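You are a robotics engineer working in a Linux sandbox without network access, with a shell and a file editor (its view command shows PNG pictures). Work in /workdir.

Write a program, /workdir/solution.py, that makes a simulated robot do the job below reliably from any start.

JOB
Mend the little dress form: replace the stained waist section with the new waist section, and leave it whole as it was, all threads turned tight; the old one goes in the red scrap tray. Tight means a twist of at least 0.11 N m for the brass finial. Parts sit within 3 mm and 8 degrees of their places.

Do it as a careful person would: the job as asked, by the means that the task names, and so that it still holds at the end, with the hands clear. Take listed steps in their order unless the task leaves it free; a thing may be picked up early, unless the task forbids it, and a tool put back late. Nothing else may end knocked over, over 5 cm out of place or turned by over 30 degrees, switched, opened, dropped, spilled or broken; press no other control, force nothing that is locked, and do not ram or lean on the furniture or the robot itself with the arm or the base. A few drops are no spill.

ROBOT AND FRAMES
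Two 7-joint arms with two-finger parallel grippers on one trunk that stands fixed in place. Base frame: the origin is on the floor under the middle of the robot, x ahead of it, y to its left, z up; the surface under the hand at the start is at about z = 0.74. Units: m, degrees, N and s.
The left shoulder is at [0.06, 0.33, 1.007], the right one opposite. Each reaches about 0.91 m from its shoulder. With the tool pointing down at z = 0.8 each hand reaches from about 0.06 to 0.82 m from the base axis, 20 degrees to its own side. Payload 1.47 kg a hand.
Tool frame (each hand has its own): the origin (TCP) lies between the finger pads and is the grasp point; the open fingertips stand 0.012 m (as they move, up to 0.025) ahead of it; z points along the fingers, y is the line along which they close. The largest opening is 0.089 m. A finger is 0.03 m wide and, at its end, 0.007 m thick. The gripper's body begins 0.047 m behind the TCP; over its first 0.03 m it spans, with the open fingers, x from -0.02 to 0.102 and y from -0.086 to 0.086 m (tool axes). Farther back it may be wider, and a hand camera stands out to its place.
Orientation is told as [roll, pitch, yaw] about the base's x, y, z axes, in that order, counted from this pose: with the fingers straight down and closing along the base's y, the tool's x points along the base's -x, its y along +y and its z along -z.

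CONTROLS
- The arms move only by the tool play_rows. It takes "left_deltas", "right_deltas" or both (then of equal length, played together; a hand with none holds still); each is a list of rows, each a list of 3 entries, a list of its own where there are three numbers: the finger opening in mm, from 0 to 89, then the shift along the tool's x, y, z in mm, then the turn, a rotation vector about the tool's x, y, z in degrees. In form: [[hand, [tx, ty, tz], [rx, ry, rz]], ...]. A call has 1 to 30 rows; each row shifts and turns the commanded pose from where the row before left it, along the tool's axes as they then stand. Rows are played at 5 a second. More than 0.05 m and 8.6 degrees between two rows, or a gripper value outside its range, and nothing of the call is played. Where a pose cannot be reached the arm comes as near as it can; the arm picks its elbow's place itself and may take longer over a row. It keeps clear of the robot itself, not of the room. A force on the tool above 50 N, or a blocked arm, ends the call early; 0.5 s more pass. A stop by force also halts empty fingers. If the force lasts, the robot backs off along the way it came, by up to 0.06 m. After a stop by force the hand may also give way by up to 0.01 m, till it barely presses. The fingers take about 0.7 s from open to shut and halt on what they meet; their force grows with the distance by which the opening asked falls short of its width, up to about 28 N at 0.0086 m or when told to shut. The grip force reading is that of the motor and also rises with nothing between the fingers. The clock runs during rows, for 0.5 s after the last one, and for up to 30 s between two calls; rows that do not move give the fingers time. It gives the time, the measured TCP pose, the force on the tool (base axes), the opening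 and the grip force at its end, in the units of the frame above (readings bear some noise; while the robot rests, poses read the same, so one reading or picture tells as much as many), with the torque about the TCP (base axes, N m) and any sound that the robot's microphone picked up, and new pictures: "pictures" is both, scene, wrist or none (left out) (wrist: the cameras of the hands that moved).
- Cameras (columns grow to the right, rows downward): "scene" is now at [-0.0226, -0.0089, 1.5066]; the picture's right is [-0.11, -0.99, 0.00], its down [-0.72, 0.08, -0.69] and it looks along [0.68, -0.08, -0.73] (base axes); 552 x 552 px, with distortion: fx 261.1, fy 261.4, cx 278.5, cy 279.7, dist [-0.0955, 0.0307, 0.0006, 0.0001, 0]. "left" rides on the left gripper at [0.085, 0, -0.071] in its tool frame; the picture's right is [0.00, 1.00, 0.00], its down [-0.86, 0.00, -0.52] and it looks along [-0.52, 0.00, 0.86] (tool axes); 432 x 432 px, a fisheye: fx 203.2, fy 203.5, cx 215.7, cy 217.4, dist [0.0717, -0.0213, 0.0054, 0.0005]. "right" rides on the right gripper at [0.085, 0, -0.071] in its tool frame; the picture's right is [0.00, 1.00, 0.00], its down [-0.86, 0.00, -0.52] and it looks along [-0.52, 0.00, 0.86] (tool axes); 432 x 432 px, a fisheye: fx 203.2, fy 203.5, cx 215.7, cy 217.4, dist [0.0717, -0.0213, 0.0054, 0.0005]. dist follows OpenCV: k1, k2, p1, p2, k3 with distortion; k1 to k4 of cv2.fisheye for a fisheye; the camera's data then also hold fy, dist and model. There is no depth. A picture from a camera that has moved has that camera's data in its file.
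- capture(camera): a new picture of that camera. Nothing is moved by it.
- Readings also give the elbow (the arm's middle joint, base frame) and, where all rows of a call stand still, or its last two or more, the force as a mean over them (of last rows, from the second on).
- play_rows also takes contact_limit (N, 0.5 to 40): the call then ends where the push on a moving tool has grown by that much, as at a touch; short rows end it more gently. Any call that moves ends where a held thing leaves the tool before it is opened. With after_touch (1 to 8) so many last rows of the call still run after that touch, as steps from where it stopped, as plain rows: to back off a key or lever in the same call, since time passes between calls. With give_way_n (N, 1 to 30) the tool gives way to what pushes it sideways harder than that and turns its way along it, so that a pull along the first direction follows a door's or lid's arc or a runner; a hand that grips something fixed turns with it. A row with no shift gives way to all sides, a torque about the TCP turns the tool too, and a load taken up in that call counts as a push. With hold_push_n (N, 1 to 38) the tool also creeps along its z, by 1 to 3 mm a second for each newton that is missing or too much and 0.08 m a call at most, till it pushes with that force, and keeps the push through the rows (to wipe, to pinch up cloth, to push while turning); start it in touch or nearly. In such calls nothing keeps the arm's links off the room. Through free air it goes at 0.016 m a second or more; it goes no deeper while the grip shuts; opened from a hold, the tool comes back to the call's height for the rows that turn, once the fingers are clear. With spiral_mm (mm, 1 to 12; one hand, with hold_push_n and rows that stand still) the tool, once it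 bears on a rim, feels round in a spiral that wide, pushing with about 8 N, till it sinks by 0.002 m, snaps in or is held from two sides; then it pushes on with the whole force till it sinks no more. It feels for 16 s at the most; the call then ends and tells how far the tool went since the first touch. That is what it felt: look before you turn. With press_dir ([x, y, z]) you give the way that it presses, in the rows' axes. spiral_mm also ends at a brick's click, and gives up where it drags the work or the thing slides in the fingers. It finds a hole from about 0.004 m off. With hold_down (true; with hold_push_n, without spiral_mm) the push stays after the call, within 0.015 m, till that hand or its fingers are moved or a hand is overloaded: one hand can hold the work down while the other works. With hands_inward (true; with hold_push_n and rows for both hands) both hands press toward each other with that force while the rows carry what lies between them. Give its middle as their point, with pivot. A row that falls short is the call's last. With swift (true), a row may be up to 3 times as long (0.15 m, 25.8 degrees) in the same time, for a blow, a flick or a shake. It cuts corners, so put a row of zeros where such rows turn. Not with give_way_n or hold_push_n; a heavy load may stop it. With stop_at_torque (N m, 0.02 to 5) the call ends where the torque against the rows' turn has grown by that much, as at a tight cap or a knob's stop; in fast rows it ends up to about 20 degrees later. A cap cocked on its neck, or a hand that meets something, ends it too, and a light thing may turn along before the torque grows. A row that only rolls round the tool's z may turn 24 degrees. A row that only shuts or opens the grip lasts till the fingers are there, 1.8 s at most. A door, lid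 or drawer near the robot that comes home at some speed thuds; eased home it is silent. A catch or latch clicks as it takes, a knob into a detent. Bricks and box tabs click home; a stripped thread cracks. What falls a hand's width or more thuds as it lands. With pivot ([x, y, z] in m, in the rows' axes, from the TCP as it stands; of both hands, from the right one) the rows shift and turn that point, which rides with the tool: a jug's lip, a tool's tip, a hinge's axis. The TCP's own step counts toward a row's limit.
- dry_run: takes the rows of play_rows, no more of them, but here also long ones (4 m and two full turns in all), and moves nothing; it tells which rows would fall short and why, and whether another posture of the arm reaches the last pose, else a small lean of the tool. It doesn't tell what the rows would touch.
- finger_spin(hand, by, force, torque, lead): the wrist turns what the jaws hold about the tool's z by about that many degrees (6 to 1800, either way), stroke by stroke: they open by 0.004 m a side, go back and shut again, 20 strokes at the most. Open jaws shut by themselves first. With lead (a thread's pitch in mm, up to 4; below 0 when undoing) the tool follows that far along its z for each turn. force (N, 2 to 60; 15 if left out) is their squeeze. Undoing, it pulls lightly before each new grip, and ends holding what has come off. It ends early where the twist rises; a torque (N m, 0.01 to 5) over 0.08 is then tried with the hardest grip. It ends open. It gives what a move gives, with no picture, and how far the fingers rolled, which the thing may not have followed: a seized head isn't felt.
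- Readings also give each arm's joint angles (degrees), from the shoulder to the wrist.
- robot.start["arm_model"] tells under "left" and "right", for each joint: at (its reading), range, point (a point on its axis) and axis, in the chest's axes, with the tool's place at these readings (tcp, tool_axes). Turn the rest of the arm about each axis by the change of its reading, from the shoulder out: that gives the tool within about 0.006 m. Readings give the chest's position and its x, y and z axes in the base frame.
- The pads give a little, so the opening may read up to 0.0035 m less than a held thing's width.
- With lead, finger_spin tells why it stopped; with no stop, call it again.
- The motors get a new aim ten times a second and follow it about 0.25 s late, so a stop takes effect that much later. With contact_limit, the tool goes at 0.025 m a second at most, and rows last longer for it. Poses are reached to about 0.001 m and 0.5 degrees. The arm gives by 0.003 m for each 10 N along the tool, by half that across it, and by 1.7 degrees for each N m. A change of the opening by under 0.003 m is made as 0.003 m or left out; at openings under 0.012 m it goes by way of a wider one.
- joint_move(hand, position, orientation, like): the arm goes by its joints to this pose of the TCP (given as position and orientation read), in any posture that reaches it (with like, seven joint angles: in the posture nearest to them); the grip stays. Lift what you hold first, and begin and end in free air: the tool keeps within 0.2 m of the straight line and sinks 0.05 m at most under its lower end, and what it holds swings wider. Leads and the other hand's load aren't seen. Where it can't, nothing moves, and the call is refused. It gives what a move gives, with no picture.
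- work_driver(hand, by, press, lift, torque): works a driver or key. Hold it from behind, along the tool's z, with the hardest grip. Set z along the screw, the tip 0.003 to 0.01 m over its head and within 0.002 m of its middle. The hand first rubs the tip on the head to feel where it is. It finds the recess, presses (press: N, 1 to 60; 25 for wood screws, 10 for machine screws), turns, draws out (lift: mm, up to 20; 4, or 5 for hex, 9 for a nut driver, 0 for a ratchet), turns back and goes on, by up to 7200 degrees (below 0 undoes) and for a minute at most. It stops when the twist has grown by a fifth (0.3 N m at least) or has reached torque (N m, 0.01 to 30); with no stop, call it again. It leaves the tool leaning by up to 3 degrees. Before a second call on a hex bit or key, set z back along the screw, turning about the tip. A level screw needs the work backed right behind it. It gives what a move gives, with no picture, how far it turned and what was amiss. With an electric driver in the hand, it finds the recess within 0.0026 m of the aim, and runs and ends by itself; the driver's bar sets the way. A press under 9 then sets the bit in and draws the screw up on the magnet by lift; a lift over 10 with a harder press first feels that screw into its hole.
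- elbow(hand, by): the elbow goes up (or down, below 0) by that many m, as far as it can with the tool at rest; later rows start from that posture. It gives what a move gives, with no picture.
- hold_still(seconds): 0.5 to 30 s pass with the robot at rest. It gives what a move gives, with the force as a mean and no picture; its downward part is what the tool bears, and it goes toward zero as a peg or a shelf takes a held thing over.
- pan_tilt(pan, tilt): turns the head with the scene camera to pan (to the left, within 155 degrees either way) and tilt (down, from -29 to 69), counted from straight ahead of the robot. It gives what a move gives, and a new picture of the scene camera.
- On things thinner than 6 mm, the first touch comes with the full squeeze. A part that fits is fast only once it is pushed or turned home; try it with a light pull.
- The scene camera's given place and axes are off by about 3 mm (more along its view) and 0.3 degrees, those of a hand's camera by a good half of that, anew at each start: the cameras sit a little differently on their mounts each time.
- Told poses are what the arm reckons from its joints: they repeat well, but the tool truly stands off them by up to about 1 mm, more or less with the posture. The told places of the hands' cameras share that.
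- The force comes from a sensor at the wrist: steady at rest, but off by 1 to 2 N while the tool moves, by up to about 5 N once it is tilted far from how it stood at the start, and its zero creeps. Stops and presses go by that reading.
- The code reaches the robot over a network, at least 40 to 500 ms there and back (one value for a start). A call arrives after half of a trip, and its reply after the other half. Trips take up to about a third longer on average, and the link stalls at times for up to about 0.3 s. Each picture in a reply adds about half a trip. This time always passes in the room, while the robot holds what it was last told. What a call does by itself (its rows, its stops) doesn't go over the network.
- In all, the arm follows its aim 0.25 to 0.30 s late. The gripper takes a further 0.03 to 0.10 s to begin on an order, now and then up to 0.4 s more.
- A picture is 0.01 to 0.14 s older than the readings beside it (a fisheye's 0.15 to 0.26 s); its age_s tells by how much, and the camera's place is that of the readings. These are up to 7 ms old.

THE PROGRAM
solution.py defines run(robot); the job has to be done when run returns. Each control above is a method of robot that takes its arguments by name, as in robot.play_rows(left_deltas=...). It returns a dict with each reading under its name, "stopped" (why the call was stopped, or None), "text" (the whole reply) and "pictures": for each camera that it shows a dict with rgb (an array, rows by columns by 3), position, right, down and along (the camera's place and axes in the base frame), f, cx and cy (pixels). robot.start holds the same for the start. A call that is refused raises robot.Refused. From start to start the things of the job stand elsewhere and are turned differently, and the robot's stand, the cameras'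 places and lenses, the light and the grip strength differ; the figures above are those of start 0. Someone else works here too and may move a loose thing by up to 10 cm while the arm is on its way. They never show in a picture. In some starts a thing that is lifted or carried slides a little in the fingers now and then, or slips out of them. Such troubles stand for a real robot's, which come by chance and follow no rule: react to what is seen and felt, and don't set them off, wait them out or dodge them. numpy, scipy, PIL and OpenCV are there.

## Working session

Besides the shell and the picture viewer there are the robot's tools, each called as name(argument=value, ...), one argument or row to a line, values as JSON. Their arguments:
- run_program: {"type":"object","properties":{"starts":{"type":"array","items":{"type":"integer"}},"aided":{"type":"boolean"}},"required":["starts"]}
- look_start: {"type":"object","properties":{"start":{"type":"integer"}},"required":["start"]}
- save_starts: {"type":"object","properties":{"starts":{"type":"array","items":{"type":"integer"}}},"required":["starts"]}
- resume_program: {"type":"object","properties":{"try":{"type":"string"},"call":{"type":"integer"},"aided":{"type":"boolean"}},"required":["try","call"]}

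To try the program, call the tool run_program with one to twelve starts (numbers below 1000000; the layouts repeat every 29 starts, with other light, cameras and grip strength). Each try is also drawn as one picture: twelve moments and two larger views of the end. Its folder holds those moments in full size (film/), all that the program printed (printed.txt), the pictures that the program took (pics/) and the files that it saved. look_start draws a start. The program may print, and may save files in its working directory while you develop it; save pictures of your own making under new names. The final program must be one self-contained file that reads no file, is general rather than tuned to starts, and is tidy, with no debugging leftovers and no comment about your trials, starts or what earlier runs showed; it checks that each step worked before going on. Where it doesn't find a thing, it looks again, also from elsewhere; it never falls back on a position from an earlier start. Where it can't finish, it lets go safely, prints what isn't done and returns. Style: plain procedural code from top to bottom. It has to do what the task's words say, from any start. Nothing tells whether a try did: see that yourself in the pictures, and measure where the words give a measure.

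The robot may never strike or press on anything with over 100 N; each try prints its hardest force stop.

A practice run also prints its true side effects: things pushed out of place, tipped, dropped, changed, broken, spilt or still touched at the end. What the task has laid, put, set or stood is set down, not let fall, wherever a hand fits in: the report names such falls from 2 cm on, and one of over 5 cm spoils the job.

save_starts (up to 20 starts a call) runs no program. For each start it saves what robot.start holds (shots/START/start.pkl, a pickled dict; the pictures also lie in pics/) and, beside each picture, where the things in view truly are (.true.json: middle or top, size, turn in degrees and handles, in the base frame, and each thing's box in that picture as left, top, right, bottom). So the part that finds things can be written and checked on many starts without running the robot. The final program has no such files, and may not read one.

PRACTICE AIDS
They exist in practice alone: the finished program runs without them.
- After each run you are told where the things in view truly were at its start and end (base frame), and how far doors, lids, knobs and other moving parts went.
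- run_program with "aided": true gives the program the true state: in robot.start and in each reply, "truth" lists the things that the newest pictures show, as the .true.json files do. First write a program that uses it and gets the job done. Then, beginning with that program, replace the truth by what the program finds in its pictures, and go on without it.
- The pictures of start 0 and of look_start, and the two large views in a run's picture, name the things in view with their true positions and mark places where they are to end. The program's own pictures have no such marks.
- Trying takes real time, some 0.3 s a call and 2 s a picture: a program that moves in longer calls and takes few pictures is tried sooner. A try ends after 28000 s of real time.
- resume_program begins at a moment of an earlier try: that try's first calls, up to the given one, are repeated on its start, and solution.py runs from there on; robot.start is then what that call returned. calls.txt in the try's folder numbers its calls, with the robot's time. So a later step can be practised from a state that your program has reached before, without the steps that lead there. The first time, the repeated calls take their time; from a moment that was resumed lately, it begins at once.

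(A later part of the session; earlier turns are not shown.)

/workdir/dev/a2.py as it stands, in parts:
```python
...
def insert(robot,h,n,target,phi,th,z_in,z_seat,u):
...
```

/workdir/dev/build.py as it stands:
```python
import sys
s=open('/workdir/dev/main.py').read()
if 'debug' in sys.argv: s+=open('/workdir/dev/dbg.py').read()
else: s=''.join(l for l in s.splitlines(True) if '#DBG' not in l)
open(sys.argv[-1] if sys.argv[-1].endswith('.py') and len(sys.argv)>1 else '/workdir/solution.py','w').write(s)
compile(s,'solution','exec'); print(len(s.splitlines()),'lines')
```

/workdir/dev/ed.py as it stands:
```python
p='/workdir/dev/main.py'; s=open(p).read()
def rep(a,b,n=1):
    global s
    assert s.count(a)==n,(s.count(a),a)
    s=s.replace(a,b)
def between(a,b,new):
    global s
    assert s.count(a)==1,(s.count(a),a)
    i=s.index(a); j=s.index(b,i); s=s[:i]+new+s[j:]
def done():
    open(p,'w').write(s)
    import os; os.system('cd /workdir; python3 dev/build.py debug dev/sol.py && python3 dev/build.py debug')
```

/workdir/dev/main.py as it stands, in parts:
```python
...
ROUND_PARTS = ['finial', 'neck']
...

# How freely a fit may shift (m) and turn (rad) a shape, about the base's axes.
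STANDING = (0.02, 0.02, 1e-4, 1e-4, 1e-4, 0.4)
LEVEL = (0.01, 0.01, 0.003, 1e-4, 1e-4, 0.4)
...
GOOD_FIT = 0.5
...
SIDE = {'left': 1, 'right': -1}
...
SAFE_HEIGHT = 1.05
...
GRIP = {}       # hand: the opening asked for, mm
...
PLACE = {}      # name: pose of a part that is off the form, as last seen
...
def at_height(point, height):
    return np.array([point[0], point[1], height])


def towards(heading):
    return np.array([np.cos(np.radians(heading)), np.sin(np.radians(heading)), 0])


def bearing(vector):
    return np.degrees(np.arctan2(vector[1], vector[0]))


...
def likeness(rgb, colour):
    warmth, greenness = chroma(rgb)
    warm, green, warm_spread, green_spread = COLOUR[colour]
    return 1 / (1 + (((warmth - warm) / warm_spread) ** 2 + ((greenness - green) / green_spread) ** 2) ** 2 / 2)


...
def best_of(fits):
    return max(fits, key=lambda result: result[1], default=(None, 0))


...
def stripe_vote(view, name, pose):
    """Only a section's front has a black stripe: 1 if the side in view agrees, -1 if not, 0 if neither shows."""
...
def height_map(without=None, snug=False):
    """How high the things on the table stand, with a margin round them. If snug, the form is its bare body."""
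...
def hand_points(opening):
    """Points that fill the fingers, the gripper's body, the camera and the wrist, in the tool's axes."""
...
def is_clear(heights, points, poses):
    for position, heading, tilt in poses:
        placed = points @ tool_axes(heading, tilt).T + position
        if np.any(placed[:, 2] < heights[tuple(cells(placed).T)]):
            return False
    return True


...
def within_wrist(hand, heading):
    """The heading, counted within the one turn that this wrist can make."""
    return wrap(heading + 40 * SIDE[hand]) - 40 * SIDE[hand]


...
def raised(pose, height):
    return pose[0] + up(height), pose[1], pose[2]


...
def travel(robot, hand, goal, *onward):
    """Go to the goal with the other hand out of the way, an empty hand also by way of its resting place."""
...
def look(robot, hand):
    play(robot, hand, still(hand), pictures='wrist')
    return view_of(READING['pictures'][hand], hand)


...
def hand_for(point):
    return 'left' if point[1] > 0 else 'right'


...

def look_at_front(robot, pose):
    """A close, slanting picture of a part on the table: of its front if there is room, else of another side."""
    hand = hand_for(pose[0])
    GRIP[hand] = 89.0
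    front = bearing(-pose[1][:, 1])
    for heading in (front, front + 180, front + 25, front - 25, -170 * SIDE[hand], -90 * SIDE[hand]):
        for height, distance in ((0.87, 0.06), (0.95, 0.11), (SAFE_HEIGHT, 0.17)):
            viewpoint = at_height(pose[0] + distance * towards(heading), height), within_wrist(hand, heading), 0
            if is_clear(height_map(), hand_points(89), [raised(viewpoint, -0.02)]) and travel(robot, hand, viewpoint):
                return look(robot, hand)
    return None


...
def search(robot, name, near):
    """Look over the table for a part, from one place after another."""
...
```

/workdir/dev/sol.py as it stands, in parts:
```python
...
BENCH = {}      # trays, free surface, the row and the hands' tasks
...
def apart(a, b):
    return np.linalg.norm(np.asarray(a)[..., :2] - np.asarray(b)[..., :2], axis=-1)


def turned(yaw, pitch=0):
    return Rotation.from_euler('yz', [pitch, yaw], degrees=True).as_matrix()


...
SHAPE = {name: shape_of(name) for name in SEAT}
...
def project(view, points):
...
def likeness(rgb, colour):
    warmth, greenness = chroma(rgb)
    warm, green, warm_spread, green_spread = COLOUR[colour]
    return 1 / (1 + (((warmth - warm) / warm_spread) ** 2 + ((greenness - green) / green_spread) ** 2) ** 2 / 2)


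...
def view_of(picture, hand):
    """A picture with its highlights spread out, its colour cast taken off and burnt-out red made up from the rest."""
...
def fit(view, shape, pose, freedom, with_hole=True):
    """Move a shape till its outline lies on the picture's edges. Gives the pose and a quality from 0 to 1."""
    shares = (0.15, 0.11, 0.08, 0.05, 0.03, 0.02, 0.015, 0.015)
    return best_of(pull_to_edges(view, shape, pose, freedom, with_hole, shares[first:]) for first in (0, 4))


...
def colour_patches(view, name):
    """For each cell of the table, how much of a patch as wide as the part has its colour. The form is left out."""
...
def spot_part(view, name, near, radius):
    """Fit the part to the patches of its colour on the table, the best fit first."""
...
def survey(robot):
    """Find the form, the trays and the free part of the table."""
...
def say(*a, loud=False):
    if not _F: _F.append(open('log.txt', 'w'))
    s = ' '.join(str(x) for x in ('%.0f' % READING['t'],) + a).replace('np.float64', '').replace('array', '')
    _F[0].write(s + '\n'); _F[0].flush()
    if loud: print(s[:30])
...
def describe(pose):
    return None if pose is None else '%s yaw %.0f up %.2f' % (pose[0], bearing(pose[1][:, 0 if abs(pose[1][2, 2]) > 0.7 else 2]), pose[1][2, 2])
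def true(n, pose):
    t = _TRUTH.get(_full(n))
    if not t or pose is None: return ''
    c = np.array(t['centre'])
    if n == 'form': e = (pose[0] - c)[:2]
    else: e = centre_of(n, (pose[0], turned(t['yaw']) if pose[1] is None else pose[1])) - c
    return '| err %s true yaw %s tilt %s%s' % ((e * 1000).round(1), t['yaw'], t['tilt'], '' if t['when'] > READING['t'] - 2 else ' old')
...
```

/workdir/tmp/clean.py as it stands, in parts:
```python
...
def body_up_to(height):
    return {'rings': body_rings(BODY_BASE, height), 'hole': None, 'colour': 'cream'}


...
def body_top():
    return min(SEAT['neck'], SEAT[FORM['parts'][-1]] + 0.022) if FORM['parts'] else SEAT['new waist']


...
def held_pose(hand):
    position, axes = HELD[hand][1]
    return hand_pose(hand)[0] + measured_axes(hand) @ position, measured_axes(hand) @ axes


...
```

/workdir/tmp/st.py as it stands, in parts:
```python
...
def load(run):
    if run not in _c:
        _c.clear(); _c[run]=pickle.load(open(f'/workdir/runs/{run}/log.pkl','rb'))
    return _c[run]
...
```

View /workdir/tmp/m4005.png

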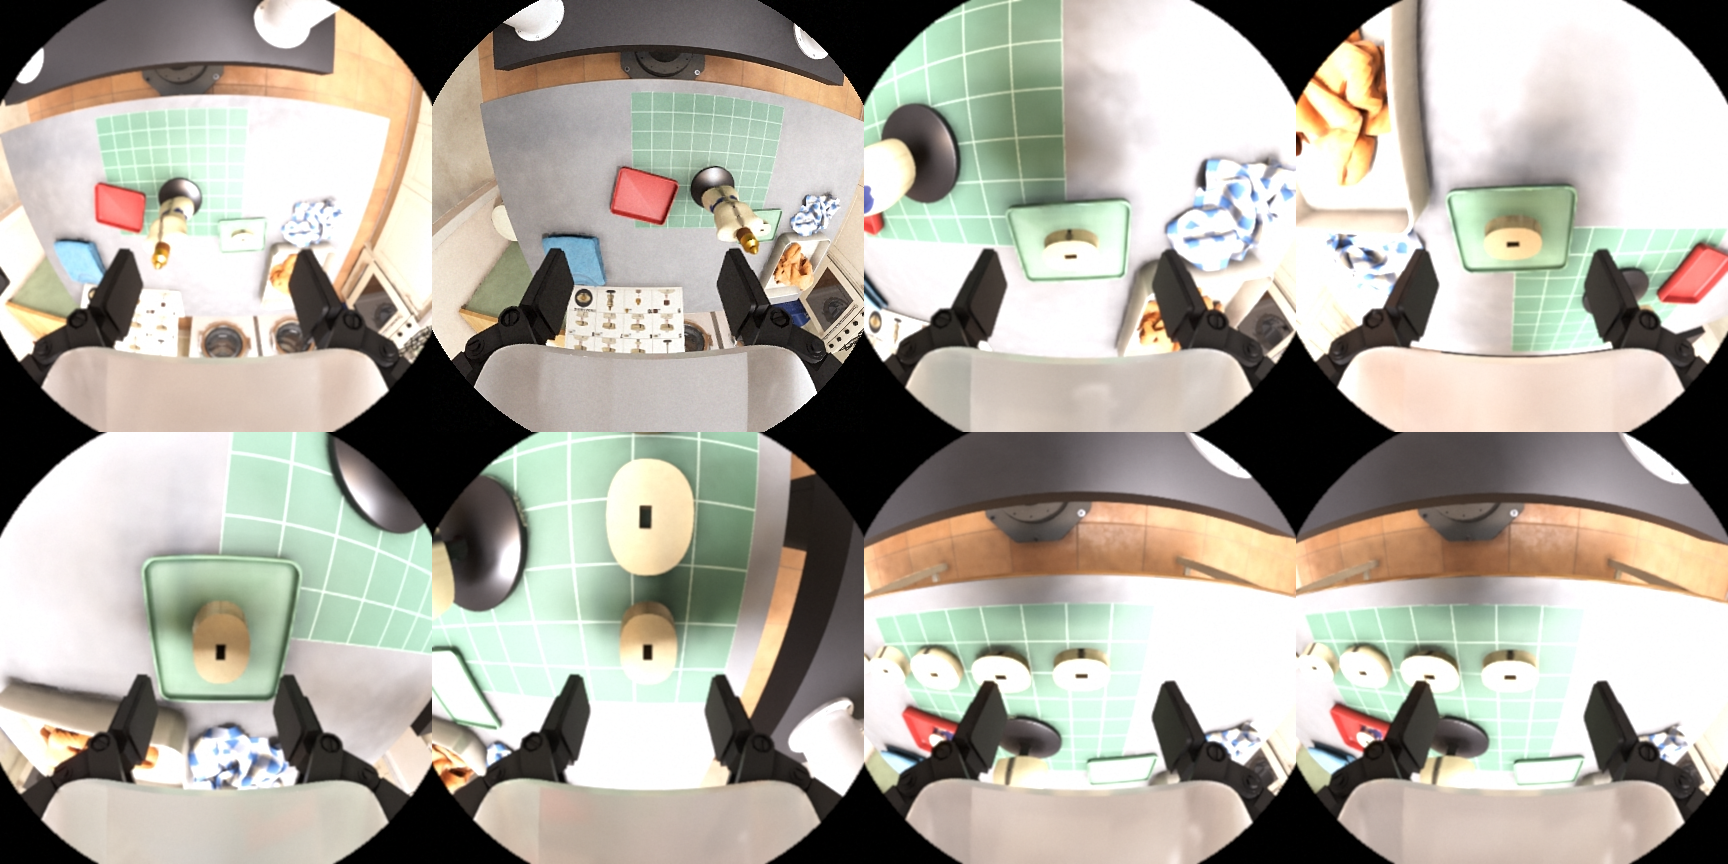

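```bash
cd /workdir && ls dev tmp | head -150; python3 dev/build.py debug dev/sol.py; cat > tmp/o1.py <<'EOF'
import sys,json,types,numpy as np
from PIL import Image
sys.path.insert(0,'/workdir/dev'); import sol as S
S.say=lambda *a,**k: print(' '.join(str(x) for x in a).replace('np.float64','').replace('array',''))
d='/workdir/runs/075_start4005/pics/'
def pic(n): return dict(json.load(open(d+n+'.json')),rgb=np.array(Image.open(d+n+'.png').convert('RGB')))
S.survey(types.SimpleNamespace(start={'pictures':{h:pic('000_'+h) for h in('left','right')}}))
print(S.LENS)
S.BENCH['row yaw']=-90
for n,pose in (('014_left',(np.array([.623,.264,.744]),S.turned(-86))),('215_left',(np.array([.623,.264,.744]),S.turned(-86))),('474_left',(np.array([.347,.181,.74]),S.turned(-90))),('483_left',(np.array([.347,.181,.74]),S.turned(-90))),('480_left',(np.array([.347,.181,.74]),S.turned(-90)))):
    p=pic(n); v=S.view_of(p,'left')
    pts=np.array([[x,y,.022] for x in(-.02,.02) for y in(-.012,.012)]+[[.015,-.022,.011],[-.015,-.022,.011]])@pose[1].T+pose[0]
    px=S.project(v,pts).round().astype(int)
    print(n,[p['rgb'][y,x].tolist() for x,y in px],[round(float(S.likeness(v['rgb'][y,x],'cream')),2) for x,y in px])
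    f=S.fit(v,S.SHAPE['new waist'],pose,S.LEVEL); print('  direct',S.describe(f[0]),round(f[1],2))
    like=S.colour_patches(v,'new waist')*(S.apart(S.GRID,pose[0])<0.06); print('  patch',like.max().round(2),[(S.describe(a),round(b,2)) for a,b in S.spot_part(v,'new waist',pose[0],0.06)])
EOF
python3 tmp/o1.py
```

```text
dev:
a1.py
a2.py
base.py
build.py
calib.py
db.py
dbg.py
e1.py
e10.py
e11.py
e12.py
e13.py
e14.py
e15.py
e2.py
e3.py
e4.py
e5.py
e6.py
e7.py
e8.py
e9.py
ed.py
ev.py
geo.py
kin.py
layouts.pkl
logs.py
main.py
main_040.py
main_048.py
main_058.py
main_059.py
main_064.py
main_070.py
main_073.py
mkdb.py
mkdb2.py
mont.py
p1.py
p10.py
p11.py
p2.py
p3.py
p4.py
p5.py
p6.py
p7.py
p8.py
p9.py
res.py
res2.py
see.py
sol.py
x1.py
x10.py
x11.py
x2.py
x3.py
x4.py
x5.py
x6.py
x7.py
x8.py
x9.py
y1.py
y2.py
y3.py

tmp:
a.png
a.py
b.png
b.py
c.png
c.py
clean.py
cmp.py
db.npy
dbm.pkl
ends.png
endview.py
f14.py
final_064.py
final_075.py
fk.py
fk2.py
g70.py
g71.py
ins.py
j.py
k.py
log.txt
m1.py
m2.py
m3.py
m4.py
m4005.png
old.py
probe.py
probe2.py
q.py
s1.py
s10.py
s2.py
s3.py
s4.py
s5.py
s6.py
s7.py
s8.py
s9.py
seq.py
sq.py
st.py
starts.pkl
starts.py
sv.py
sv2.py
t1.py
t2.py
t3.py
v.png
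wb.py
x.py
1529 lines
survey [0.495 0.085 0.795] [ 0.5169 -0.0934] [0.6075 0.275  0.    ] 0.23700000000000013
{'left': {'white': array([0.9574, 1.026 , 1.0196], dtype=float32), 'shift': array([0., 0., 0.]), 'checks': 0}, 'right': {'white': array([0.9815, 1.0069, 1.0121], dtype=float32), 'shift': array([0., 0., 0.]), 'checks': 0}}
014_left [[255, 255, 255], [254, 254, 254], [255, 255, 241], [255, 255, 255], [143, 129, 87], [179, 162, 115]] [0.05, 0.05, 0.33, 0.05, 0.18, 0.34]
  direct [0.6178 0.2637 0.7464] yaw -84 up 1.00 0.36
  patch 0.3 []
215_left [[255, 255, 207], [255, 253, 198], [254, 226, 168], [254, 212, 156], [254, 226, 171], [255, 255, 199]] [0.8, 0.51, 0.91, 0.52, 0.97, 0.43]
  direct [0.6267 0.2635 0.7452] yaw -85 up 1.00 0.8
  patch 0.72 [('[0.6267 0.2635 0.7451] yaw -85 up 1.00', np.float64(0.8))]
474_left [[254, 255, 255], [254, 254, 255], [254, 253, 253], [254, 255, 254], [139, 125, 87], [171, 156, 111]] [0.05, 0.05, 0.05, 0.06, 0.31, 0.31]
  direct [0.3417 0.1807 0.7433] yaw -89 up 1.00 0.44
  patch 0.23 []
483_left [[255, 255, 255], [255, 254, 255], [255, 254, 255], [255, 255, 255], [147, 131, 92], [168, 153, 109]] [0.05, 0.05, 0.05, 0.05, 0.41, 0.32]
  direct [0.3414 0.1809 0.7434] yaw -89 up 1.00 0.45
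  patch 0.24 []
480_left [[255, 255, 233], [255, 251, 212], [255, 255, 245], [255, 255, 236], [255, 255, 235], [255, 255, 226]] [0.79, 1.0, 0.19, 0.61, 0.67, 0.99]
  direct [0.3419 0.1805 0.7396] yaw -88 up 1.00 0.74
  patch 0.69 [('[0.3419 0.1806 0.7399] yaw -89 up 1.00', np.float64(0.75))]
```

```bash
cd /workdir && cp dev/sol.py dev/sol_old.py && cat > dev/z1.py <<'EOF'
import ed; from ed import *
rep('''    return 1 / (1 + (((warmth - warm) / warm_spread) ** 2 + ((greenness - green) / green_spread) ** 2) ** 2 / 2)
''','''    like = 1 / (1 + (((warmth - warm) / warm_spread) ** 2 + ((greenness - green) / green_spread) ** 2) ** 2 / 2)
    return np.maximum(like, 0.33 * (rgb.mean(-1) > BURNT_OUT)) if colour == 'cream' else like
''')
rep('''
# How freely a fit''','''BURNT_OUT = 295    # brightness from which a pixel has lost its colour, so that it may be cream

# How freely a fit''')
done()
EOF
cd dev && python3 z1.py && cd .. && python3 tmp/o1.py; ls runs/*/log.pkl | wc -l; du -sh runs; sed -n 38,47p dev/main.py
```

```text
1531 lines
1531 lines
survey [0.495 0.085 0.795] [ 0.5169 -0.0934] [0.61   0.2825 0.    ] 0.23700000000000013
{'left': {'white': array([0.9574, 1.026 , 1.0196], dtype=float32), 'shift': array([0., 0., 0.]), 'checks': 0}, 'right': {'white': array([0.9815, 1.0069, 1.0121], dtype=float32), 'shift': array([0., 0., 0.]), 'checks': 0}}
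014_left [[255, 255, 255], [254, 254, 254], [255, 255, 241], [255, 255, 255], [143, 129, 87], [179, 162, 115]] [0.33, 0.33, 0.33, 0.33, 0.18, 0.34]
  direct [0.6166 0.2633 0.7483] yaw -83 up 1.00 0.48
  patch 0.42 [('[0.6165 0.2634 0.7484] yaw -83 up 1.00', np.float64(0.49))]
215_left [[255, 255, 207], [255, 253, 198], [254, 226, 168], [254, 212, 156], [254, 226, 171], [255, 255, 199]] [0.8, 0.51, 0.91, 0.52, 0.97, 0.43]
  direct [0.6267 0.2635 0.7452] yaw -85 up 1.00 0.8
  patch 0.72 [('[0.6267 0.2635 0.7451] yaw -85 up 1.00', np.float64(0.8))]
474_left [[254, 255, 255], [254, 254, 255], [254, 253, 253], [254, 255, 254], [139, 125, 87], [171, 156, 111]] [0.33, 0.33, 0.33, 0.33, 0.31, 0.31]
  direct [0.3411 0.1807 0.7444] yaw -89 up 1.00 0.72
  patch 0.4 [('[0.341  0.1808 0.7446] yaw -89 up 1.00', np.float64(0.73))]
483_left [[255, 255, 255], [255, 254, 255], [255, 254, 255], [255, 255, 255], [147, 131, 92], [168, 153, 109]] [0.33, 0.33, 0.33, 0.33, 0.41, 0.32]
  direct [0.3408 0.181  0.7444] yaw -89 up 1.00 0.72
  patch 0.41 [('[0.3407 0.181  0.7446] yaw -89 up 1.00', np.float64(0.73))]
480_left [[255, 255, 233], [255, 251, 212], [255, 255, 245], [255, 255, 236], [255, 255, 235], [255, 255, 226]] [0.79, 1.0, 0.33, 0.61, 0.67, 0.99]
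  direct [0.3419 0.1805 0.7396] yaw -88 up 1.00 0.81
  patch 0.69 [('[0.3419 0.1806 0.7398] yaw -89 up 1.00', np.float64(0.81))]
150
9.5G	runs

# Colours after white balance: warmth, greenness and how far each may stray.
COLOUR = {'cream': (0.42, 0.075, 0.2, 0.055), 'brown': (0.65, -0.055, 0.4, 0.06),
          'brass': (1.4, 0.35, 0.6, 0.17), 'red': (1.1, -0.5, 0.5, 0.25),
          'green': (-0.08, 0.17, 0.15, 0.09), 'grey': (0, 0, 0.14, 0.06)}
BURNT_OUT = 295    # brightness from which a pixel has lost its colour, so that it may be cream

# How freely a fit may shift (m) and turn (rad) a shape, about the base's axes.
STANDING = (0.02, 0.02, 1e-4, 1e-4, 1e-4, 0.4)
LEVEL = (0.01, 0.01, 0.003, 1e-4, 1e-4, 0.4)
```

```bash
cd /workdir && cat > dev/z2.py <<'EOF'
import ed; from ed import *
between('def look_at_front(robot, pose):','def search(robot, name, near):','''def look_closely(robot, pose, from_behind):
    """A close, slanting picture of a part on the table: of its front or back if there is room, else of another side."""
    hand = hand_for(pose[0])
    GRIP[hand] = 89.0
    side = bearing(-pose[1][:, 1]) + 180 * from_behind
    for heading in (side, side + 25, side - 25, side + 180, -170 * SIDE[hand], -90 * SIDE[hand]):
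        for height, distance in ((0.87, 0.06), (0.95, 0.11), (SAFE_HEIGHT, 0.17)):
            viewpoint = at_height(pose[0] + distance * towards(heading), height), within_wrist(hand, heading), 0
            if is_clear(height_map(), hand_points(89), [raised(viewpoint, -0.02)]) and travel(robot, hand, viewpoint):
                return look(robot, hand)
    return None


def inspect(robot, name, pose):
    """Look whether the part lies about here, from behind too if need be, till its stripe tells which way round."""
    PLACE.pop(name, None)
    from_behind = False
    for _ in range(4):
        view = look_closely(robot, pose, from_behind)
        if view is None:
            break
        found, quality = best_of(spot_part(view, name, pose[0], 0.06))
        say('inspect', name, describe(found), 'q%.2f' % quality, found and stripe_vote(view, name, found), true(name, found))  #DBG
        if quality > GOOD_FIT:
            pose = PLACE[name] = found
            if name in ROUND_PARTS or stripe_vote(view, name, pose) > 0:
                break
        elif from_behind:
            break
        from_behind = quality <= GOOD_FIT
    return name in PLACE


''')
done()
EOF
cd dev && python3 z2.py; cd ..; grep -n "look_at_front" dev/main.py; python3 - <<'EOF'
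import re
s=open('/workdir/dev/main_073.py').read()
i=s.index('def look_at_front'); print(s[i:i+900])
EOF
grep -h -E '^[0-9]+ inspect' runs/07[34]*/log.txt | cut -c1-120 | head -40
```

```text
1536 lines
1536 lines
def look_at_front(robot, pose):
    """A close, slanting picture of a part on the table: of its front if there is room, else of another side."""
    hand = hand_for(pose[0])
    GRIP[hand] = 89.0
    front = bearing(-pose[1][:, 1])
    for heading in (front, front + 180, front + 25, front - 25, -170 * SIDE[hand], -90 * SIDE[hand]):
        for height, distance in ((0.87, 0.06), (0.95, 0.11), (SAFE_HEIGHT, 0.17)):
            viewpoint = at_height(pose[0] + distance * towards(heading), height), within_wrist(hand, heading), 0
            if is_clear(height_map(), hand_points(89), [raised(viewpoint, -0.02)]) and travel(robot, hand, viewpoint):
                return look(robot, hand)
    return None


def inspect(robot, name, pose):
    """Look whether the part lies about here, and look again till its stripe tells which way round."""
    PLACE.pop(name, None)
    for _ in range(3):
        
14 inspect new waist [0.5896 0.3368 0.7406] yaw -91 up 1.00 q0.88 1 
18 inspect new waist [0.612  0.3017 0.744 ] yaw -94 up 1.00 q0.90 1 
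428 inspect new waist [0.3661 0.181  0.7407] yaw -90 up 1.00 q0.71 1 
15 inspect new waist [0.6015 0.1976 0.7456] yaw -100 up 1.00 q0.90 1 
379 inspect new waist [ 0.3702 -0.1084  0.74  ] yaw -89 up 1.00 q0.92 1 
446 inspect rib [ 0.2891 -0.0531  0.7383] yaw -93 up 1.00 q0.90 0 
448 inspect rib [ 0.2881 -0.0533  0.7385] yaw -93 up 1.00 q0.90 0 
450 inspect rib [ 0.289  -0.0533  0.7381] yaw -92 up 1.00 q0.90 0 
659 inspect finial [0.3161 0.3144 0.7584] yaw 66 up -0.48 q0.78 -1 
15 inspect new waist [0.5745 0.2061 0.7446] yaw -103 up 1.00 q0.89 1 
178 inspect finial [ 0.3388 -0.3897  0.7372] yaw -89 up 1.00 q0.81 -1 
392 inspect new waist [0.3375 0.1793 0.7425] yaw -90 up 1.00 q0.80 1 
649 inspect finial [ 0.3438 -0.3896  0.7377] yaw -89 up 1.00 q0.79 -1 
16 inspect new waist [0.6495 0.3452 0.7433] yaw -101 up 1.00 q0.89 1 
403 inspect new waist [0.3706 0.1789 0.7388] yaw -91 up 1.00 q0.85 1 
18 inspect new waist [0.5788 0.1432 0.7432] yaw -86 up 1.00 q0.91 1 
503 inspect new waist [0.3217 0.1804 0.7396] yaw -90 up 1.00 q0.92 1 
15 inspect new waist [0.5389 0.2831 0.7445] yaw -83 up 1.00 q0.91 1 | err [-0.8  0.1  0.5] true yaw -83.0 tilt 0
398 inspect new waist [0.3698 0.1801 0.7401] yaw -90 up 1.00 q0.91 1 | err [-0.9  0.1  0.1] true yaw -90.0 tilt 0
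14 inspect new waist [0.6019 0.1972 0.7456] yaw -101 up 1.00 q0.90 1 | err [ 0.1 -0.8  1.6] true yaw -101.0 tilt 0
382 inspect new waist [ 0.3708 -0.1079  0.74  ] yaw -90 up 1.00 q0.90 1 | err [ 0.1 -0.9 -0. ] true yaw -90.0 tilt 0
18 inspect new waist [0.6494 0.3452 0.7431] yaw -101 up 1.00 q0.91 1 | err [-0.3 -0.8 -0.9] true yaw -100.0 tilt 0
405 inspect new waist [0.3714 0.1781 0.7397] yaw -90 up 1.00 q0.89 1 | err [-1.3  0.1 -0.3] true yaw -90.0 tilt 0
```

```bash
cd /workdir && cat > dev/z3.py <<'EOF'
import ed; from ed import *
between('def look_closely(robot, pose, from_behind):','def search(robot, name, near):','''def look_closely(robot, point, side):
    """A close, slanting picture of a place on the table: from this side if there is room, else from another."""
    hand = hand_for(point)
    GRIP[hand] = 89.0
    for heading in (side, side + 25, side - 25, side + 180, -170 * SIDE[hand], -90 * SIDE[hand]):
        for height, distance in ((0.87, 0.06), (0.95, 0.11), (SAFE_HEIGHT, 0.17)):
            viewpoint = at_height(point + distance * towards(heading), height), within_wrist(hand, heading), 0
            if is_clear(height_map(), hand_points(89), [raised(viewpoint, -0.02)]) and travel(robot, hand, viewpoint):
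                return look(robot, hand)
    return None


def inspect(robot, name, pose):
    """Look whether the part lies about here, from one side and then the other, till it shows which way round."""
    PLACE.pop(name, None)
    face = -pose[1][:, 1]
    for attempt in range(3):
        view = look_closely(robot, pose[0], bearing(face))
        found, quality = best_of(spot_part(view, name, pose[0], 0.06) if view else ())
        say('inspect', name, describe(found), 'q%.2f' % quality, found and stripe_vote(view, name, found), true(name, found))  #DBG
        if quality > GOOD_FIT:
            pose = PLACE[name] = found
            if name in ROUND_PARTS or stripe_vote(view, name, pose) > 0:
                break
        elif attempt or not view:
            break
        face = pose[1][:, 1] * np.sign(pose[1][:, 1] @ (pose[0] - view['position']))
    return name in PLACE


''')
done()
EOF
cd dev && python3 z3.py; cd ..; cat > tmp/reg.py <<'EOF'
"""old against new fits on stored pictures that have burnt-out pixels near the part"""
import sys,glob,pickle,numpy as np
sys.path.insert(0,'/workdir/dev'); import sol as N, sol_old as O
N.say=O.say=lambda *a,**k:None
out=[]
for f in sorted(glob.glob('/workdir/runs/*/log.pkl'))[int(sys.argv[1])::2]:
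    if int(f.split('/')[-2][:3])<40: continue
    try: D=pickle.load(open(f,'rb'))
    except Exception: continue
    for e in D['log']:
        if not e['pics'] or e['hand'] not in e['pics'] or e['hand'] not in e['lens'] or 'pose' not in e['form']: continue
        for S in(N,O):
            for d,v in((S.READING,e['now']),(S.LENS,e['lens']),(S.HELD,e['held']),(S.PLACE,e['place']),(S.FORM,e['form']),(S.BENCH,D['bench'])): d.clear(); d.update(v)
        try: v=N.view_of(e['pics'][e['hand']],e['hand'])
        except Exception: continue
        items=[(n,N.SHAPE[n],p,N.LEVEL) for n,p in e['place'].items() if n not in N.ROUND_PARTS and N.apart(p[0],v['position'])<0.12 and v['position'][2]<1]
        if v['position'][2]>1.05 and N.apart(e['form']['pose'][0],v['position'])<0.25: items.append(('form',N.body_up_to(N.body_top()),e['form']['pose'],N.STANDING))
        if e['hand'] in e['held'] and e['held'][e['hand']][0] not in N.ROUND_PARTS: items.append(('held',N.SHAPE[e['held'][e['hand']][0]],N.held_pose(e['hand']),N.ANY_WAY))
        for n,shape,pose,free in items:
            px=N.project(v,shape['rings'].reshape(-1,3)@pose[1].T+pose[0])
            a,b=np.maximum(px.min(0)-10,0).astype(int),(px.max(0)+10).astype(int)
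            crop=v['rgb'][a[1]:b[1],a[0]:b[0]]
            if not crop.size or b.max()>440: continue
            share=(crop.mean(-1)>295).mean()
            if share<0.02: out.append(None); continue
            (p0,q0),(p1,q1)=O.fit(v,shape,pose,free),N.fit(v,shape,pose,free)
            out.append((f.split('/')[-2],e['now']['t'],n,share,q0,q1,np.linalg.norm(p0[0]-p1[0])*1000,np.linalg.norm(p0[0]-pose[0])*1000,np.linalg.norm(p1[0]-pose[0])*1000))
pickle.dump(out,open(f'/workdir/tmp/reg{sys.argv[1]}.pkl','wb'))
EOF
(OMP_NUM_THREADS=1 timeout 550 python3 tmp/reg.py 0 & OMP_NUM_THREADS=1 timeout 550 python3 tmp/reg.py 1; wait); python3 - <<'EOF'
import pickle,numpy as np
A=pickle.load(open('/workdir/tmp/reg0.pkl','rb'))+pickle.load(open('/workdir/tmp/reg1.pkl','rb'))
B=[a for a in A if a]
print(len(A),len(B))
dq=np.array([b[5]-b[4] for b in B]); dp=np.array([b[6] for b in B])
print('dq',np.percentile(dq,[0,1,10,50,90,99,100]).round(3),'dp',np.percentile(dp,[50,90,99,100]).round(2))
for b in sorted(B,key=lambda b:-b[6])[:15]: print(b[:3],np.round(b[3:],2))
print()
for b in sorted(B,key=lambda b:b[5]-b[4])[:8]: print(b[:3],np.round(b[3:],2))
EOF
```

```text
1533 lines
1533 lines
5066 583
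dq [-0.02  -0.009 -0.     0.009  0.051  0.074  0.086] dp [0.05 0.18 0.4  2.05]
('048_start53', 30.7, 'form') [0.02 0.52 0.55 2.05 0.98 1.09]
('063_start2075', 33.2, 'form') [0.11 0.65 0.65 0.53 2.73 3.1 ]
('063_start2054', 819.4, 'form') [0.07 0.56 0.63 0.48 0.63 0.99]
('063_start2051', 818.6, 'form') [0.08 0.49 0.56 0.43 3.73 4.11]
('063_start2054', 824.4, 'form') [0.03 0.6  0.62 0.43 0.08 0.36]
('063_start2066', 822.4, 'form') [0.05 0.58 0.6  0.41 1.11 1.4 ]
('040_start73', 1063.0, 'form') [0.09 0.63 0.68 0.39 3.25 2.85]
('048_start53', 874.1, 'form') [0.06 0.56 0.6  0.38 0.39 0.44]
('063_start2051', 6.5, 'form') [0.04 0.55 0.59 0.36 4.09 3.74]
('048_start56', 10.4, 'form') [0.13 0.53 0.55 0.35 0.52 0.3 ]
('040_start69', 1123.9, 'form') [0.08 0.53 0.61 0.35 0.98 1.33]
('040_start73', 12.2, 'form') [0.17 0.49 0.53 0.34 1.   1.16]
('063_start2045', 700.5, 'held') [0.11 0.68 0.68 0.33 1.04 0.8 ]
('040_start42', 705.9, 'form') [0.05 0.53 0.58 0.33 0.99 0.9 ]
('048_start51', 851.6, 'form') [0.11 0.56 0.57 0.32 4.06 3.75]

('063_start62', 738.9, 'form') [0.04 0.55 0.53 0.26 0.58 0.35]
('058_start67', 622.1, 'form') [0.06 0.6  0.58 0.06 0.93 0.9 ]
('048_start56', 854.4, 'form') [0.25 0.65 0.63 0.24 1.2  1.02]
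('073_start3015', 737.9, 'form') [0.2  0.6  0.58 0.12 0.21 0.26]
('063_start62', 8.8, 'form') [0.04 0.68 0.67 0.01 6.14 6.13]
('058_start59', 711.2, 'form') [0.09 0.64 0.63 0.04 2.87 2.91]
('048_start50', 865.2, 'form') [0.03 0.62 0.61 0.08 1.61 1.55]
('040_start36', 830.9, 'form') [0.09 0.65 0.64 0.11 4.31 4.35]
```

run_program(
  starts=[4005,4002,4004,4009,4010],
  aided=true,
)

```text
start 4005: the program ran to its end; ended at 1134 s after 512 calls; force stops 0; side effects: none; picture: runs/076_start4005/film.png
truly, at the start (base frame, m): dress form foot middle [0.5, 0.088, 0.86], turned -73.0 degrees; seat section middle [0.502, 0.089, 0.806], turned -73.0 degrees; hip section middle [0.502, 0.089, 0.828], turned -73.0 degrees; new waist section middle [0.623, 0.264, 0.755], turned -86.0 degrees; rib section middle [0.497, 0.087, 0.872], turned -73.0 degrees; bust section middle [0.495, 0.087, 0.894], turned -73.0 degrees; chest section middle [0.497, 0.087, 0.916], turned -73.0 degrees; shoulder section middle [0.501, 0.088, 0.938], turned -73.0 degrees; neck block middle [0.5, 0.088, 0.959], turned -73.0 degrees; brass finial middle [0.5, 0.088, 0.986], turned -73.0 degrees; stained waist section middle [0.5, 0.088, 0.85], turned -73.0 degrees; red scrap tray top [0.524, -0.093, 0.744], turned -106.0 degrees; red scrap tray middle [0.524, -0.093, 0.752], turned -106.0 degrees
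truly, at the end (base frame, m): dress form foot middle [0.5, 0.089, 0.86], turned -73.0 degrees; seat section middle [0.502, 0.09, 0.806], turned -73.0 degrees; hip section middle [0.502, 0.09, 0.828], turned -73.0 degrees; new waist section middle [0.5, 0.089, 0.85], turned -73.0 degrees; rib section middle [0.497, 0.088, 0.872], turned -73.0 degrees; bust section middle [0.496, 0.088, 0.894], turned -72.0 degrees; chest section middle [0.497, 0.088, 0.916], turned -74.0 degrees; shoulder section middle [0.5, 0.089, 0.938], turned -73.0 degrees; neck block middle [0.5, 0.089, 0.959], turned -76.0 degrees; brass finial middle [0.5, 0.089, 0.986], turned -78.0 degrees; stained waist section middle [0.523, -0.094, 0.755], turned -30.0 degrees; red scrap tray top [0.524, -0.093, 0.744], turned -106.0 degrees
The dress form is mended; its finial bore a twist of 0.35 N m.

start 4002: the program ran to its end; ended at 992 s after 575 calls; force stops 0; side effects: none; picture: runs/076_start4002/film.png
truly, at the start (base frame, m): dress form foot middle [0.585, 0.008, 0.86], turned -95.0 degrees; seat section middle [0.588, 0.008, 0.806], turned -95.0 degrees; hip section middle [0.588, 0.008, 0.828], turned -95.0 degrees; new waist section middle [0.553, 0.171, 0.755], turned -96.0 degrees; rib section middle [0.583, 0.008, 0.872], turned -95.0 degrees; bust section middle [0.581, 0.008, 0.894], turned -95.0 degrees; chest section middle [0.582, 0.008, 0.916], turned -95.0 degrees; shoulder section middle [0.586, 0.008, 0.938], turned -95.0 degrees; neck block middle [0.586, 0.008, 0.959], turned -95.0 degrees; brass finial middle [0.585, 0.008, 0.986], turned -95.0 degrees; stained waist section middle [0.586, 0.008, 0.85], turned -95.0 degrees; red scrap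 tray top [0.483, -0.154, 0.744], turned -91.0 degrees
truly, at the end (base frame, m): dress form foot middle [0.582, 0.006, 0.86], turned -95.0 degrees; seat section middle [0.584, 0.006, 0.806], turned -95.0 degrees; hip section middle [0.584, 0.006, 0.828], turned -95.0 degrees; new waist section middle [0.582, 0.006, 0.85], turned -97.0 degrees; rib section middle [0.579, 0.006, 0.872], turned -95.0 degrees; bust section middle [0.577, 0.006, 0.894], turned -94.0 degrees; chest section middle [0.578, 0.006, 0.916], turned -96.0 degrees; shoulder section middle [0.582, 0.006, 0.938], turned -95.0 degrees; neck block middle [0.582, 0.006, 0.959], turned -87.0 degrees; brass finial middle [0.582, 0.006, 0.986], turned -93.0 degrees; stained waist section middle [0.477, -0.155, 0.755], turned -94.0 degrees; red scrap tray top [0.483, -0.153, 0.744], turned -91.0 degrees
418 DRAG pinch new waist 86.39
636 SLIP chest r[0.3226 0.174 
636 RECOVER chest [0.3226 0.17
The dress form is mended; its finial bore a twist of 0.30 N m.

start 4004: the program ran to its end; ended at 311 s after 205 calls; force stops 0; side effects: none; picture: runs/076_start4004/film.png
truly, at the start (base frame, m): dress form foot middle [0.471, -0.019, 0.86], turned -79.0 degrees; seat section middle [0.473, -0.019, 0.806], turned -79.0 degrees; hip section middle [0.473, -0.019, 0.828], turned -79.0 degrees; new waist section middle [0.562, 0.165, 0.755], turned -91.0 degrees; rib section middle [0.468, -0.02, 0.872], turned -79.0 degrees; bust section middle [0.466, -0.02, 0.894], turned -79.0 degrees; chest section middle [0.467, -0.02, 0.916], turned -79.0 degrees; shoulder section middle [0.471, -0.019, 0.938], turned -79.0 degrees; neck block middle [0.471, -0.019, 0.959], turned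 -79.0 degrees; brass finial middle [0.471, -0.019, 0.986], turned -79.0 degrees; stained waist section middle [0.471, -0.019, 0.85], turned -79.0 degrees; red scrap tray top [0.523, -0.198, 0.744], turned -104.0 degrees; red scrap tray middle [0.523, -0.198, 0.752], turned -104.0 degrees
truly, at the end (base frame, m): dress form foot middle [0.471, -0.019, 0.86], turned -79.0 degrees; seat section middle [0.473, -0.019, 0.806], turned -79.0 degrees; hip section middle [0.473, -0.019, 0.828], turned -79.0 degrees; new waist section middle [0.636, 0.116, 0.755], turned -91.0 degrees; rib section middle [0.468, -0.02, 0.872], turned -79.0 degrees; bust section middle [0.466, -0.02, 0.894], turned -79.0 degrees; chest section middle [0.467, -0.02, 0.916], turned -79.0 degrees; shoulder section middle [0.471, -0.019, 0.938], turned -79.0 degrees; neck block middle [0.472, -0.019, 0.959], turned -77.0 degrees; brass finial middle [0.676, 0.104, 0.758], turned 158.0 degrees; stained waist section middle [0.471, -0.019, 0.85], turned -79.0 degrees; red scrap tray top [0.523, -0.198, 0.744], turned -104.0 degrees
166 SLIP finial l[0.3873 0.046
166 RECOVER finial [0.3873 0.0
199 DRAG pinch finial 57.29486
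Not finished: the finial could not be picked up. On the post: old waist, rib, bust, chest, shoulder, neck.
301 SHORT (([0.677, 0.115, 1.1
304 UNWIND l[0.2693 0.4504 1.2

start 4009: the program ran to its end; ended at 791 s after 498 calls; force stops 0; side effects: none; picture: runs/076_start4009/film.png
truly, at the start (base frame, m): dress form foot middle [0.664, 0.09, 0.86], turned -104.0 degrees; seat section middle [0.666, 0.09, 0.806], turned -104.0 degrees; hip section middle [0.666, 0.09, 0.828], turned -104.0 degrees; new waist section middle [0.53, 0.263, 0.755], turned -84.0 degrees; rib section middle [0.661, 0.091, 0.872], turned -105.0 degrees; bust section middle [0.659, 0.091, 0.894], turned -105.0 degrees; chest section middle [0.66, 0.091, 0.916], turned -105.0 degrees; shoulder section middle [0.664, 0.09, 0.938], turned -105.0 degrees; neck block middle [0.664, 0.09, 0.959], turned -105.0 degrees; brass finial middle [0.664, 0.09, 0.986], turned -104.0 degrees; stained waist section middle [0.664, 0.09, 0.85], turned -105.0 degrees; red scrap tray top [0.572, -0.099, 0.744], turned -75.0 degrees; green spares tray middle [0.53, 0.263, 0.746], turned -84.0 degrees
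truly, at the end (base frame, m): dress form foot middle [0.663, 0.09, 0.86], turned -105.0 degrees; seat section middle [0.666, 0.089, 0.806], turned -105.0 degrees; hip section middle [0.666, 0.089, 0.828], turned -105.0 degrees; new waist section middle [0.663, 0.09, 0.85], turned -105.0 degrees; rib section middle [0.661, 0.09, 0.872], turned -104.0 degrees; bust section middle [0.659, 0.091, 0.894], turned -105.0 degrees; chest section middle [0.66, 0.091, 0.916], turned -105.0 degrees; shoulder section middle [0.664, 0.09, 0.938], turned -105.0 degrees; neck block middle [0.664, 0.09, 0.959], turned -97.0 degrees; brass finial middle [0.663, 0.09, 0.986], turned -89.0 degrees; stained waist section middle [0.57, -0.099, 0.755], turned -110.0 degrees; red scrap tray top [0.572, -0.098, 0.744], turned -75.0 degrees
The dress form is mended; its finial bore a twist of 0.30 N m.

start 4010: the program ran to its end; ended at 1003 s after 495 calls; force stops 0; side effects: none; picture: runs/076_start4010/film.png
truly, at the start (base frame, m): dress form foot middle [0.513, 0.011, 0.86], turned -75.0 degrees; seat section middle [0.515, 0.011, 0.806], turned -75.0 degrees; hip section middle [0.515, 0.011, 0.828], turned -75.0 degrees; new waist section middle [0.574, 0.205, 0.755], turned -102.0 degrees; rib section middle [0.511, 0.01, 0.872], turned -75.0 degrees; bust section middle [0.509, 0.009, 0.894], turned -75.0 degrees; chest section middle [0.51, 0.01, 0.916], turned -75.0 degrees; shoulder section middle [0.514, 0.011, 0.938], turned -75.0 degrees; neck block middle [0.513, 0.011, 0.959], turned -75.0 degrees; brass finial middle [0.513, 0.011, 0.986], turned -75.0 degrees; stained waist section middle [0.513, 0.011, 0.85], turned -75.0 degrees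; red scrap tray top [0.501, -0.17, 0.744], turned -94.0 degrees; red scrap tray middle [0.501, -0.17, 0.752], turned -94.0 degrees
truly, at the end (base frame, m): dress form foot middle [0.513, 0.011, 0.86], turned -74.0 degrees; seat section middle [0.516, 0.011, 0.806], turned -74.0 degrees; hip section middle [0.516, 0.011, 0.828], turned -74.0 degrees; new waist section middle [0.513, 0.011, 0.85], turned -74.0 degrees; rib section middle [0.511, 0.01, 0.872], turned -73.0 degrees; bust section middle [0.509, 0.009, 0.894], turned -73.0 degrees; chest section middle [0.51, 0.009, 0.916], turned -72.0 degrees; shoulder section middle [0.514, 0.011, 0.938], turned -72.0 degrees; neck block middle [0.514, 0.011, 0.959], turned -80.0 degrees; brass finial middle [0.513, 0.011, 0.986], turned -67.0 degrees; stained waist section middle [0.502, -0.168, 0.755], turned -30.0 degrees; red scrap tray top [0.502, -0.171, 0.744], turned -94.0 degrees
The dress form is mended; its finial bore a twist of 0.27 N m.
```

```bash
cd /workdir && sed -n '/---- finial row/,$p' runs/076_start4004/log.txt | cut -c1-220 | head -90; head -12 runs/076_start4004/log.txt | cut -c1-200
```

```text
146 ---- finial row
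155 form [ 0.4722 -0.0188  0.795 ] -76.8 q0.80 | err [1.2 0.2] true yaw -79.0 tilt 0
159 top finial [ 0.4723 -0.0183  0.9756] yaw -73 up 1.00 q0.64 | err [1.3 1.7 0.6] true yaw -49.0 tilt 0
164 grip finial l[ 0.4693 -0.0087  1.0014] -77/60 F[-2.3, -1.3, 0.9] M[0.1, 0.07, -0.03] g27.7
166    TEXT stopped in row 4 (left hand): the held thing left the tool; the commanded pose is now the measured one ['heard: thud']
166 SLIP finial l[0.3873 0.0464 1.05  ] -77/60 F[0.2, -0.6, 0.9] M[0.15, 0.05, -0.02] g12.9
166 RECOVER finial [0.3873 0.0464 1.05  ]
172 form [ 0.4727 -0.0171  0.795 ] -79.6 q0.76 | err [1.7 1.9] true yaw -79.0 tilt 0
172 on post finial {0.975: (0.07), 0.981: (0.03)}
177 search finial [('[0.5839 0.1326 0.7638] yaw 32 up -0.48', (0.86))]
183 inspect finial [0.5861 0.1363 0.7561] yaw 38 up 0.00 q0.67 -1 | err [ 0.5  2.7 -1.9] true yaw 128.0 tilt 90
199 DRAG pinch finial 57.294863728670634 (([0.5995, 0.1467, 0.7726]), (-202.2113038533219), 0) [0.6774 0.1017 0.7726] l[0.6002 0.1472 0.7765] -202/-1 F[0.6, 1.3, 4.5] M[0.05, -0.11, 0.01] g34.3
203 dragged l[0.6763 0.1027 0.7768] -202/0 F[-1.5, 1.2, 5.5] M[0.09, -0.01, 0.03] g34.3
212 inspect finial [0.6658 0.0911 0.7563] yaw 69 up -0.00 q0.81 0 | err [-0.1  1.9 -1.7] true yaw 159.0 tilt 90
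225 take finial left (([0.6751, 0.1153, 0.7701]), (68.88022206237616), -30) 60
226 follow finial [0.6659 0.091  0.7595] yaw 69 up 0.00 q0.80 | err [-0.1  1.8  1.5] true yaw 159.0 tilt 90
231 take finial left (([0.6751, 0.1153, 0.7701]), (69.10737216148567), -30) 60
232 follow finial [0.6655 0.0902 0.759 ] yaw 69 up 0.00 q0.81 | err [-0.4  1.1  1. ] true yaw 159.0 tilt 90
237 take finial left (([0.6748, 0.1145, 0.7701]), (68.98766280004486), -30) 60
238 follow finial [0.6655 0.0903 0.759 ] yaw 69 up 0.00 q0.76 | err [-0.5  1.2  1. ] true yaw 159.0 tilt 90
244 take finial left (([0.6747, 0.1146, 0.7701]), (69.34612883686219), -30) 60
244 follow finial [0.6655 0.0905 0.7593] yaw 69 up 0.00 q0.79 | err [-0.4  1.4  1.3] true yaw 159.0 tilt 90
250 take finial left (([0.6749, 0.1147, 0.7701]), (68.82345148702598), -30) 60
251 follow finial [0.6659 0.0905 0.7593] yaw 69 up 0.00 q0.78 | err [-0.1  1.4  1.3] true yaw 159.0 tilt 90
256 take finial left (([0.6751, 0.1148, 0.7701]), (69.29677373981349), -30) 60
257 follow finial [0.6653 0.0903 0.759 ] yaw 69 up 0.00 q0.74 | err [-0.6  1.2  1. ] true yaw 159.0 tilt 90
263 take finial left (([0.6746, 0.1146, 0.7701]), (69.0513124689972), -30) 60
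264 follow finial [0.6686 0.0899 0.7593] yaw 68 up 0.00 q0.79 | err [-0.1  1.7  1.3] true yaw 158.0 tilt 90
265 take finial left (([0.6782, 0.1141, 0.7701]), (68.36799990366279), -30) 60
266 follow finial [0.6687 0.0894 0.7594] yaw 69 up 0.00 q0.78 | err [-0.2  1.3  1.4] true yaw 158.0 tilt 90
272 take finial left (([0.678 , 0.1137, 0.7701]), (68.89474902494419), -30) 60
272 follow finial [0.6687 0.0896 0.7595] yaw 69 up 0.00 q0.79 | err [-0.3  1.5  1.5] true yaw 158.0 tilt 90
278 take finial left (([0.6779, 0.114 , 0.7701]), (69.21417538435105), -30) 60
279 follow finial [0.6683 0.0884 0.7585] yaw 69 up 0.00 q0.74 | err [-0.6  0.3  0.5] true yaw 158.0 tilt 90
284 take finial left (([0.6776, 0.1127, 0.7701]), (69.083783513767), -30) 60
285 follow finial [0.6691 0.09   0.7596] yaw 69 up 0.00 q0.82 | err [0.3 1.8 1.6] true yaw 158.0 tilt 90
290 take finial left (([0.6786, 0.1142, 0.7701]), (68.56010102749616), -30) 60
291 follow finial [0.6687 0.0889 0.7588] yaw 69 up 0.00 q0.80 | err [-1.2  0.8  0.8] true yaw 158.0 tilt 90
295 UNFINISHED the finial could not be picked up Traceback (most recent call last):
  File "solution.py", line 1483, in run
    bring(robot, name, 'row')
    ~~~~~^^^^^^^^^^^^^^^^^^^^
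  File "solution.py", line 1406, in bring
    take(robot, name)
    ~~~~^^^^^^^^^^^^^
  File "solution.py", line 1315, in take
    hand, tilt_after = take_from_table(robot, name)
                       ~~~~~~~~~~~~~~~^^^^^^^^^^^^^
  File "solution.py", line 1254, in take_from_table
    raise Unfinished(f'the {name} could not be picked up')
<run_path>.Unfinished: the finial could not be picked up

301 SHORT (([0.677, 0.115, 1.17 ]), (68.79969785225921), (-29.90026420656142)) l[0.6771 0.1151 1.0498] 69/-30 F[0.1, -0.1, 0.2] M[0.03, 0.02, -0.01] g69.8
304 UNWIND l[0.2693 0.4504 1.269 ] 69/-30 F[0.4, -0.6, 0.1] M[0.06, 0.06, -0.03] g69.8 [41.0, -30.4, -52.2, 79.1, 4.6, 133.9, 67.4]
311 END
0 survey [ 0.4675 -0.02    0.795 ] [ 0.5193 -0.2001] [0.5575 0.1625 0.    ] 0.18700000000000008
6 form [ 0.4705 -0.0175  0.795 ] -79.7 q0.71 | err [-0.5  1.5] true yaw -79.0 tilt 0
9 form [ 0.4707 -0.017   0.795 ] -79.9 q0.70 | err [-0.3  2. ] true yaw -79.0 tilt 0
9 row left right 0.3206560072299609
19 inspect new waist [0.5608 0.1641 0.7451] yaw -92 up 1.00 q0.91 1 | err [-0.9 -0.9  1.1] true yaw -91.0 tilt 0
27 strokes 0 120 37.31839567355489
31 form [ 0.4737 -0.0195  0.795 ] -79.5 q0.68 | err [ 2.7 -0.5] true yaw -79.0 tilt 0
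31 finial [ 0.4748 -0.0183  0.9706] q0.87 | err [3.8 0.7 1.6] true yaw -79.0 tilt 0
35 finial [ 0.4749 -0.0185  0.9698] q0.87 | err [3.9 0.5 0.8] true yaw -79.0 tilt 0
38 finial [ 0.4703 -0.023   0.9697] q0.87 | err [-0.7 -4.   0.7] true yaw -79.0 tilt 0
42 finial [ 0.4688 -0.0176  0.9695] q0.88 | err [-2.2  1.4  0.5] true yaw -79.0 tilt 0
42 centre [ 0.4713 -0.0197  0.0033 -0.0012] | err [ 0.3 -0.7  0.7] true yaw -79.0 tilt 0
```

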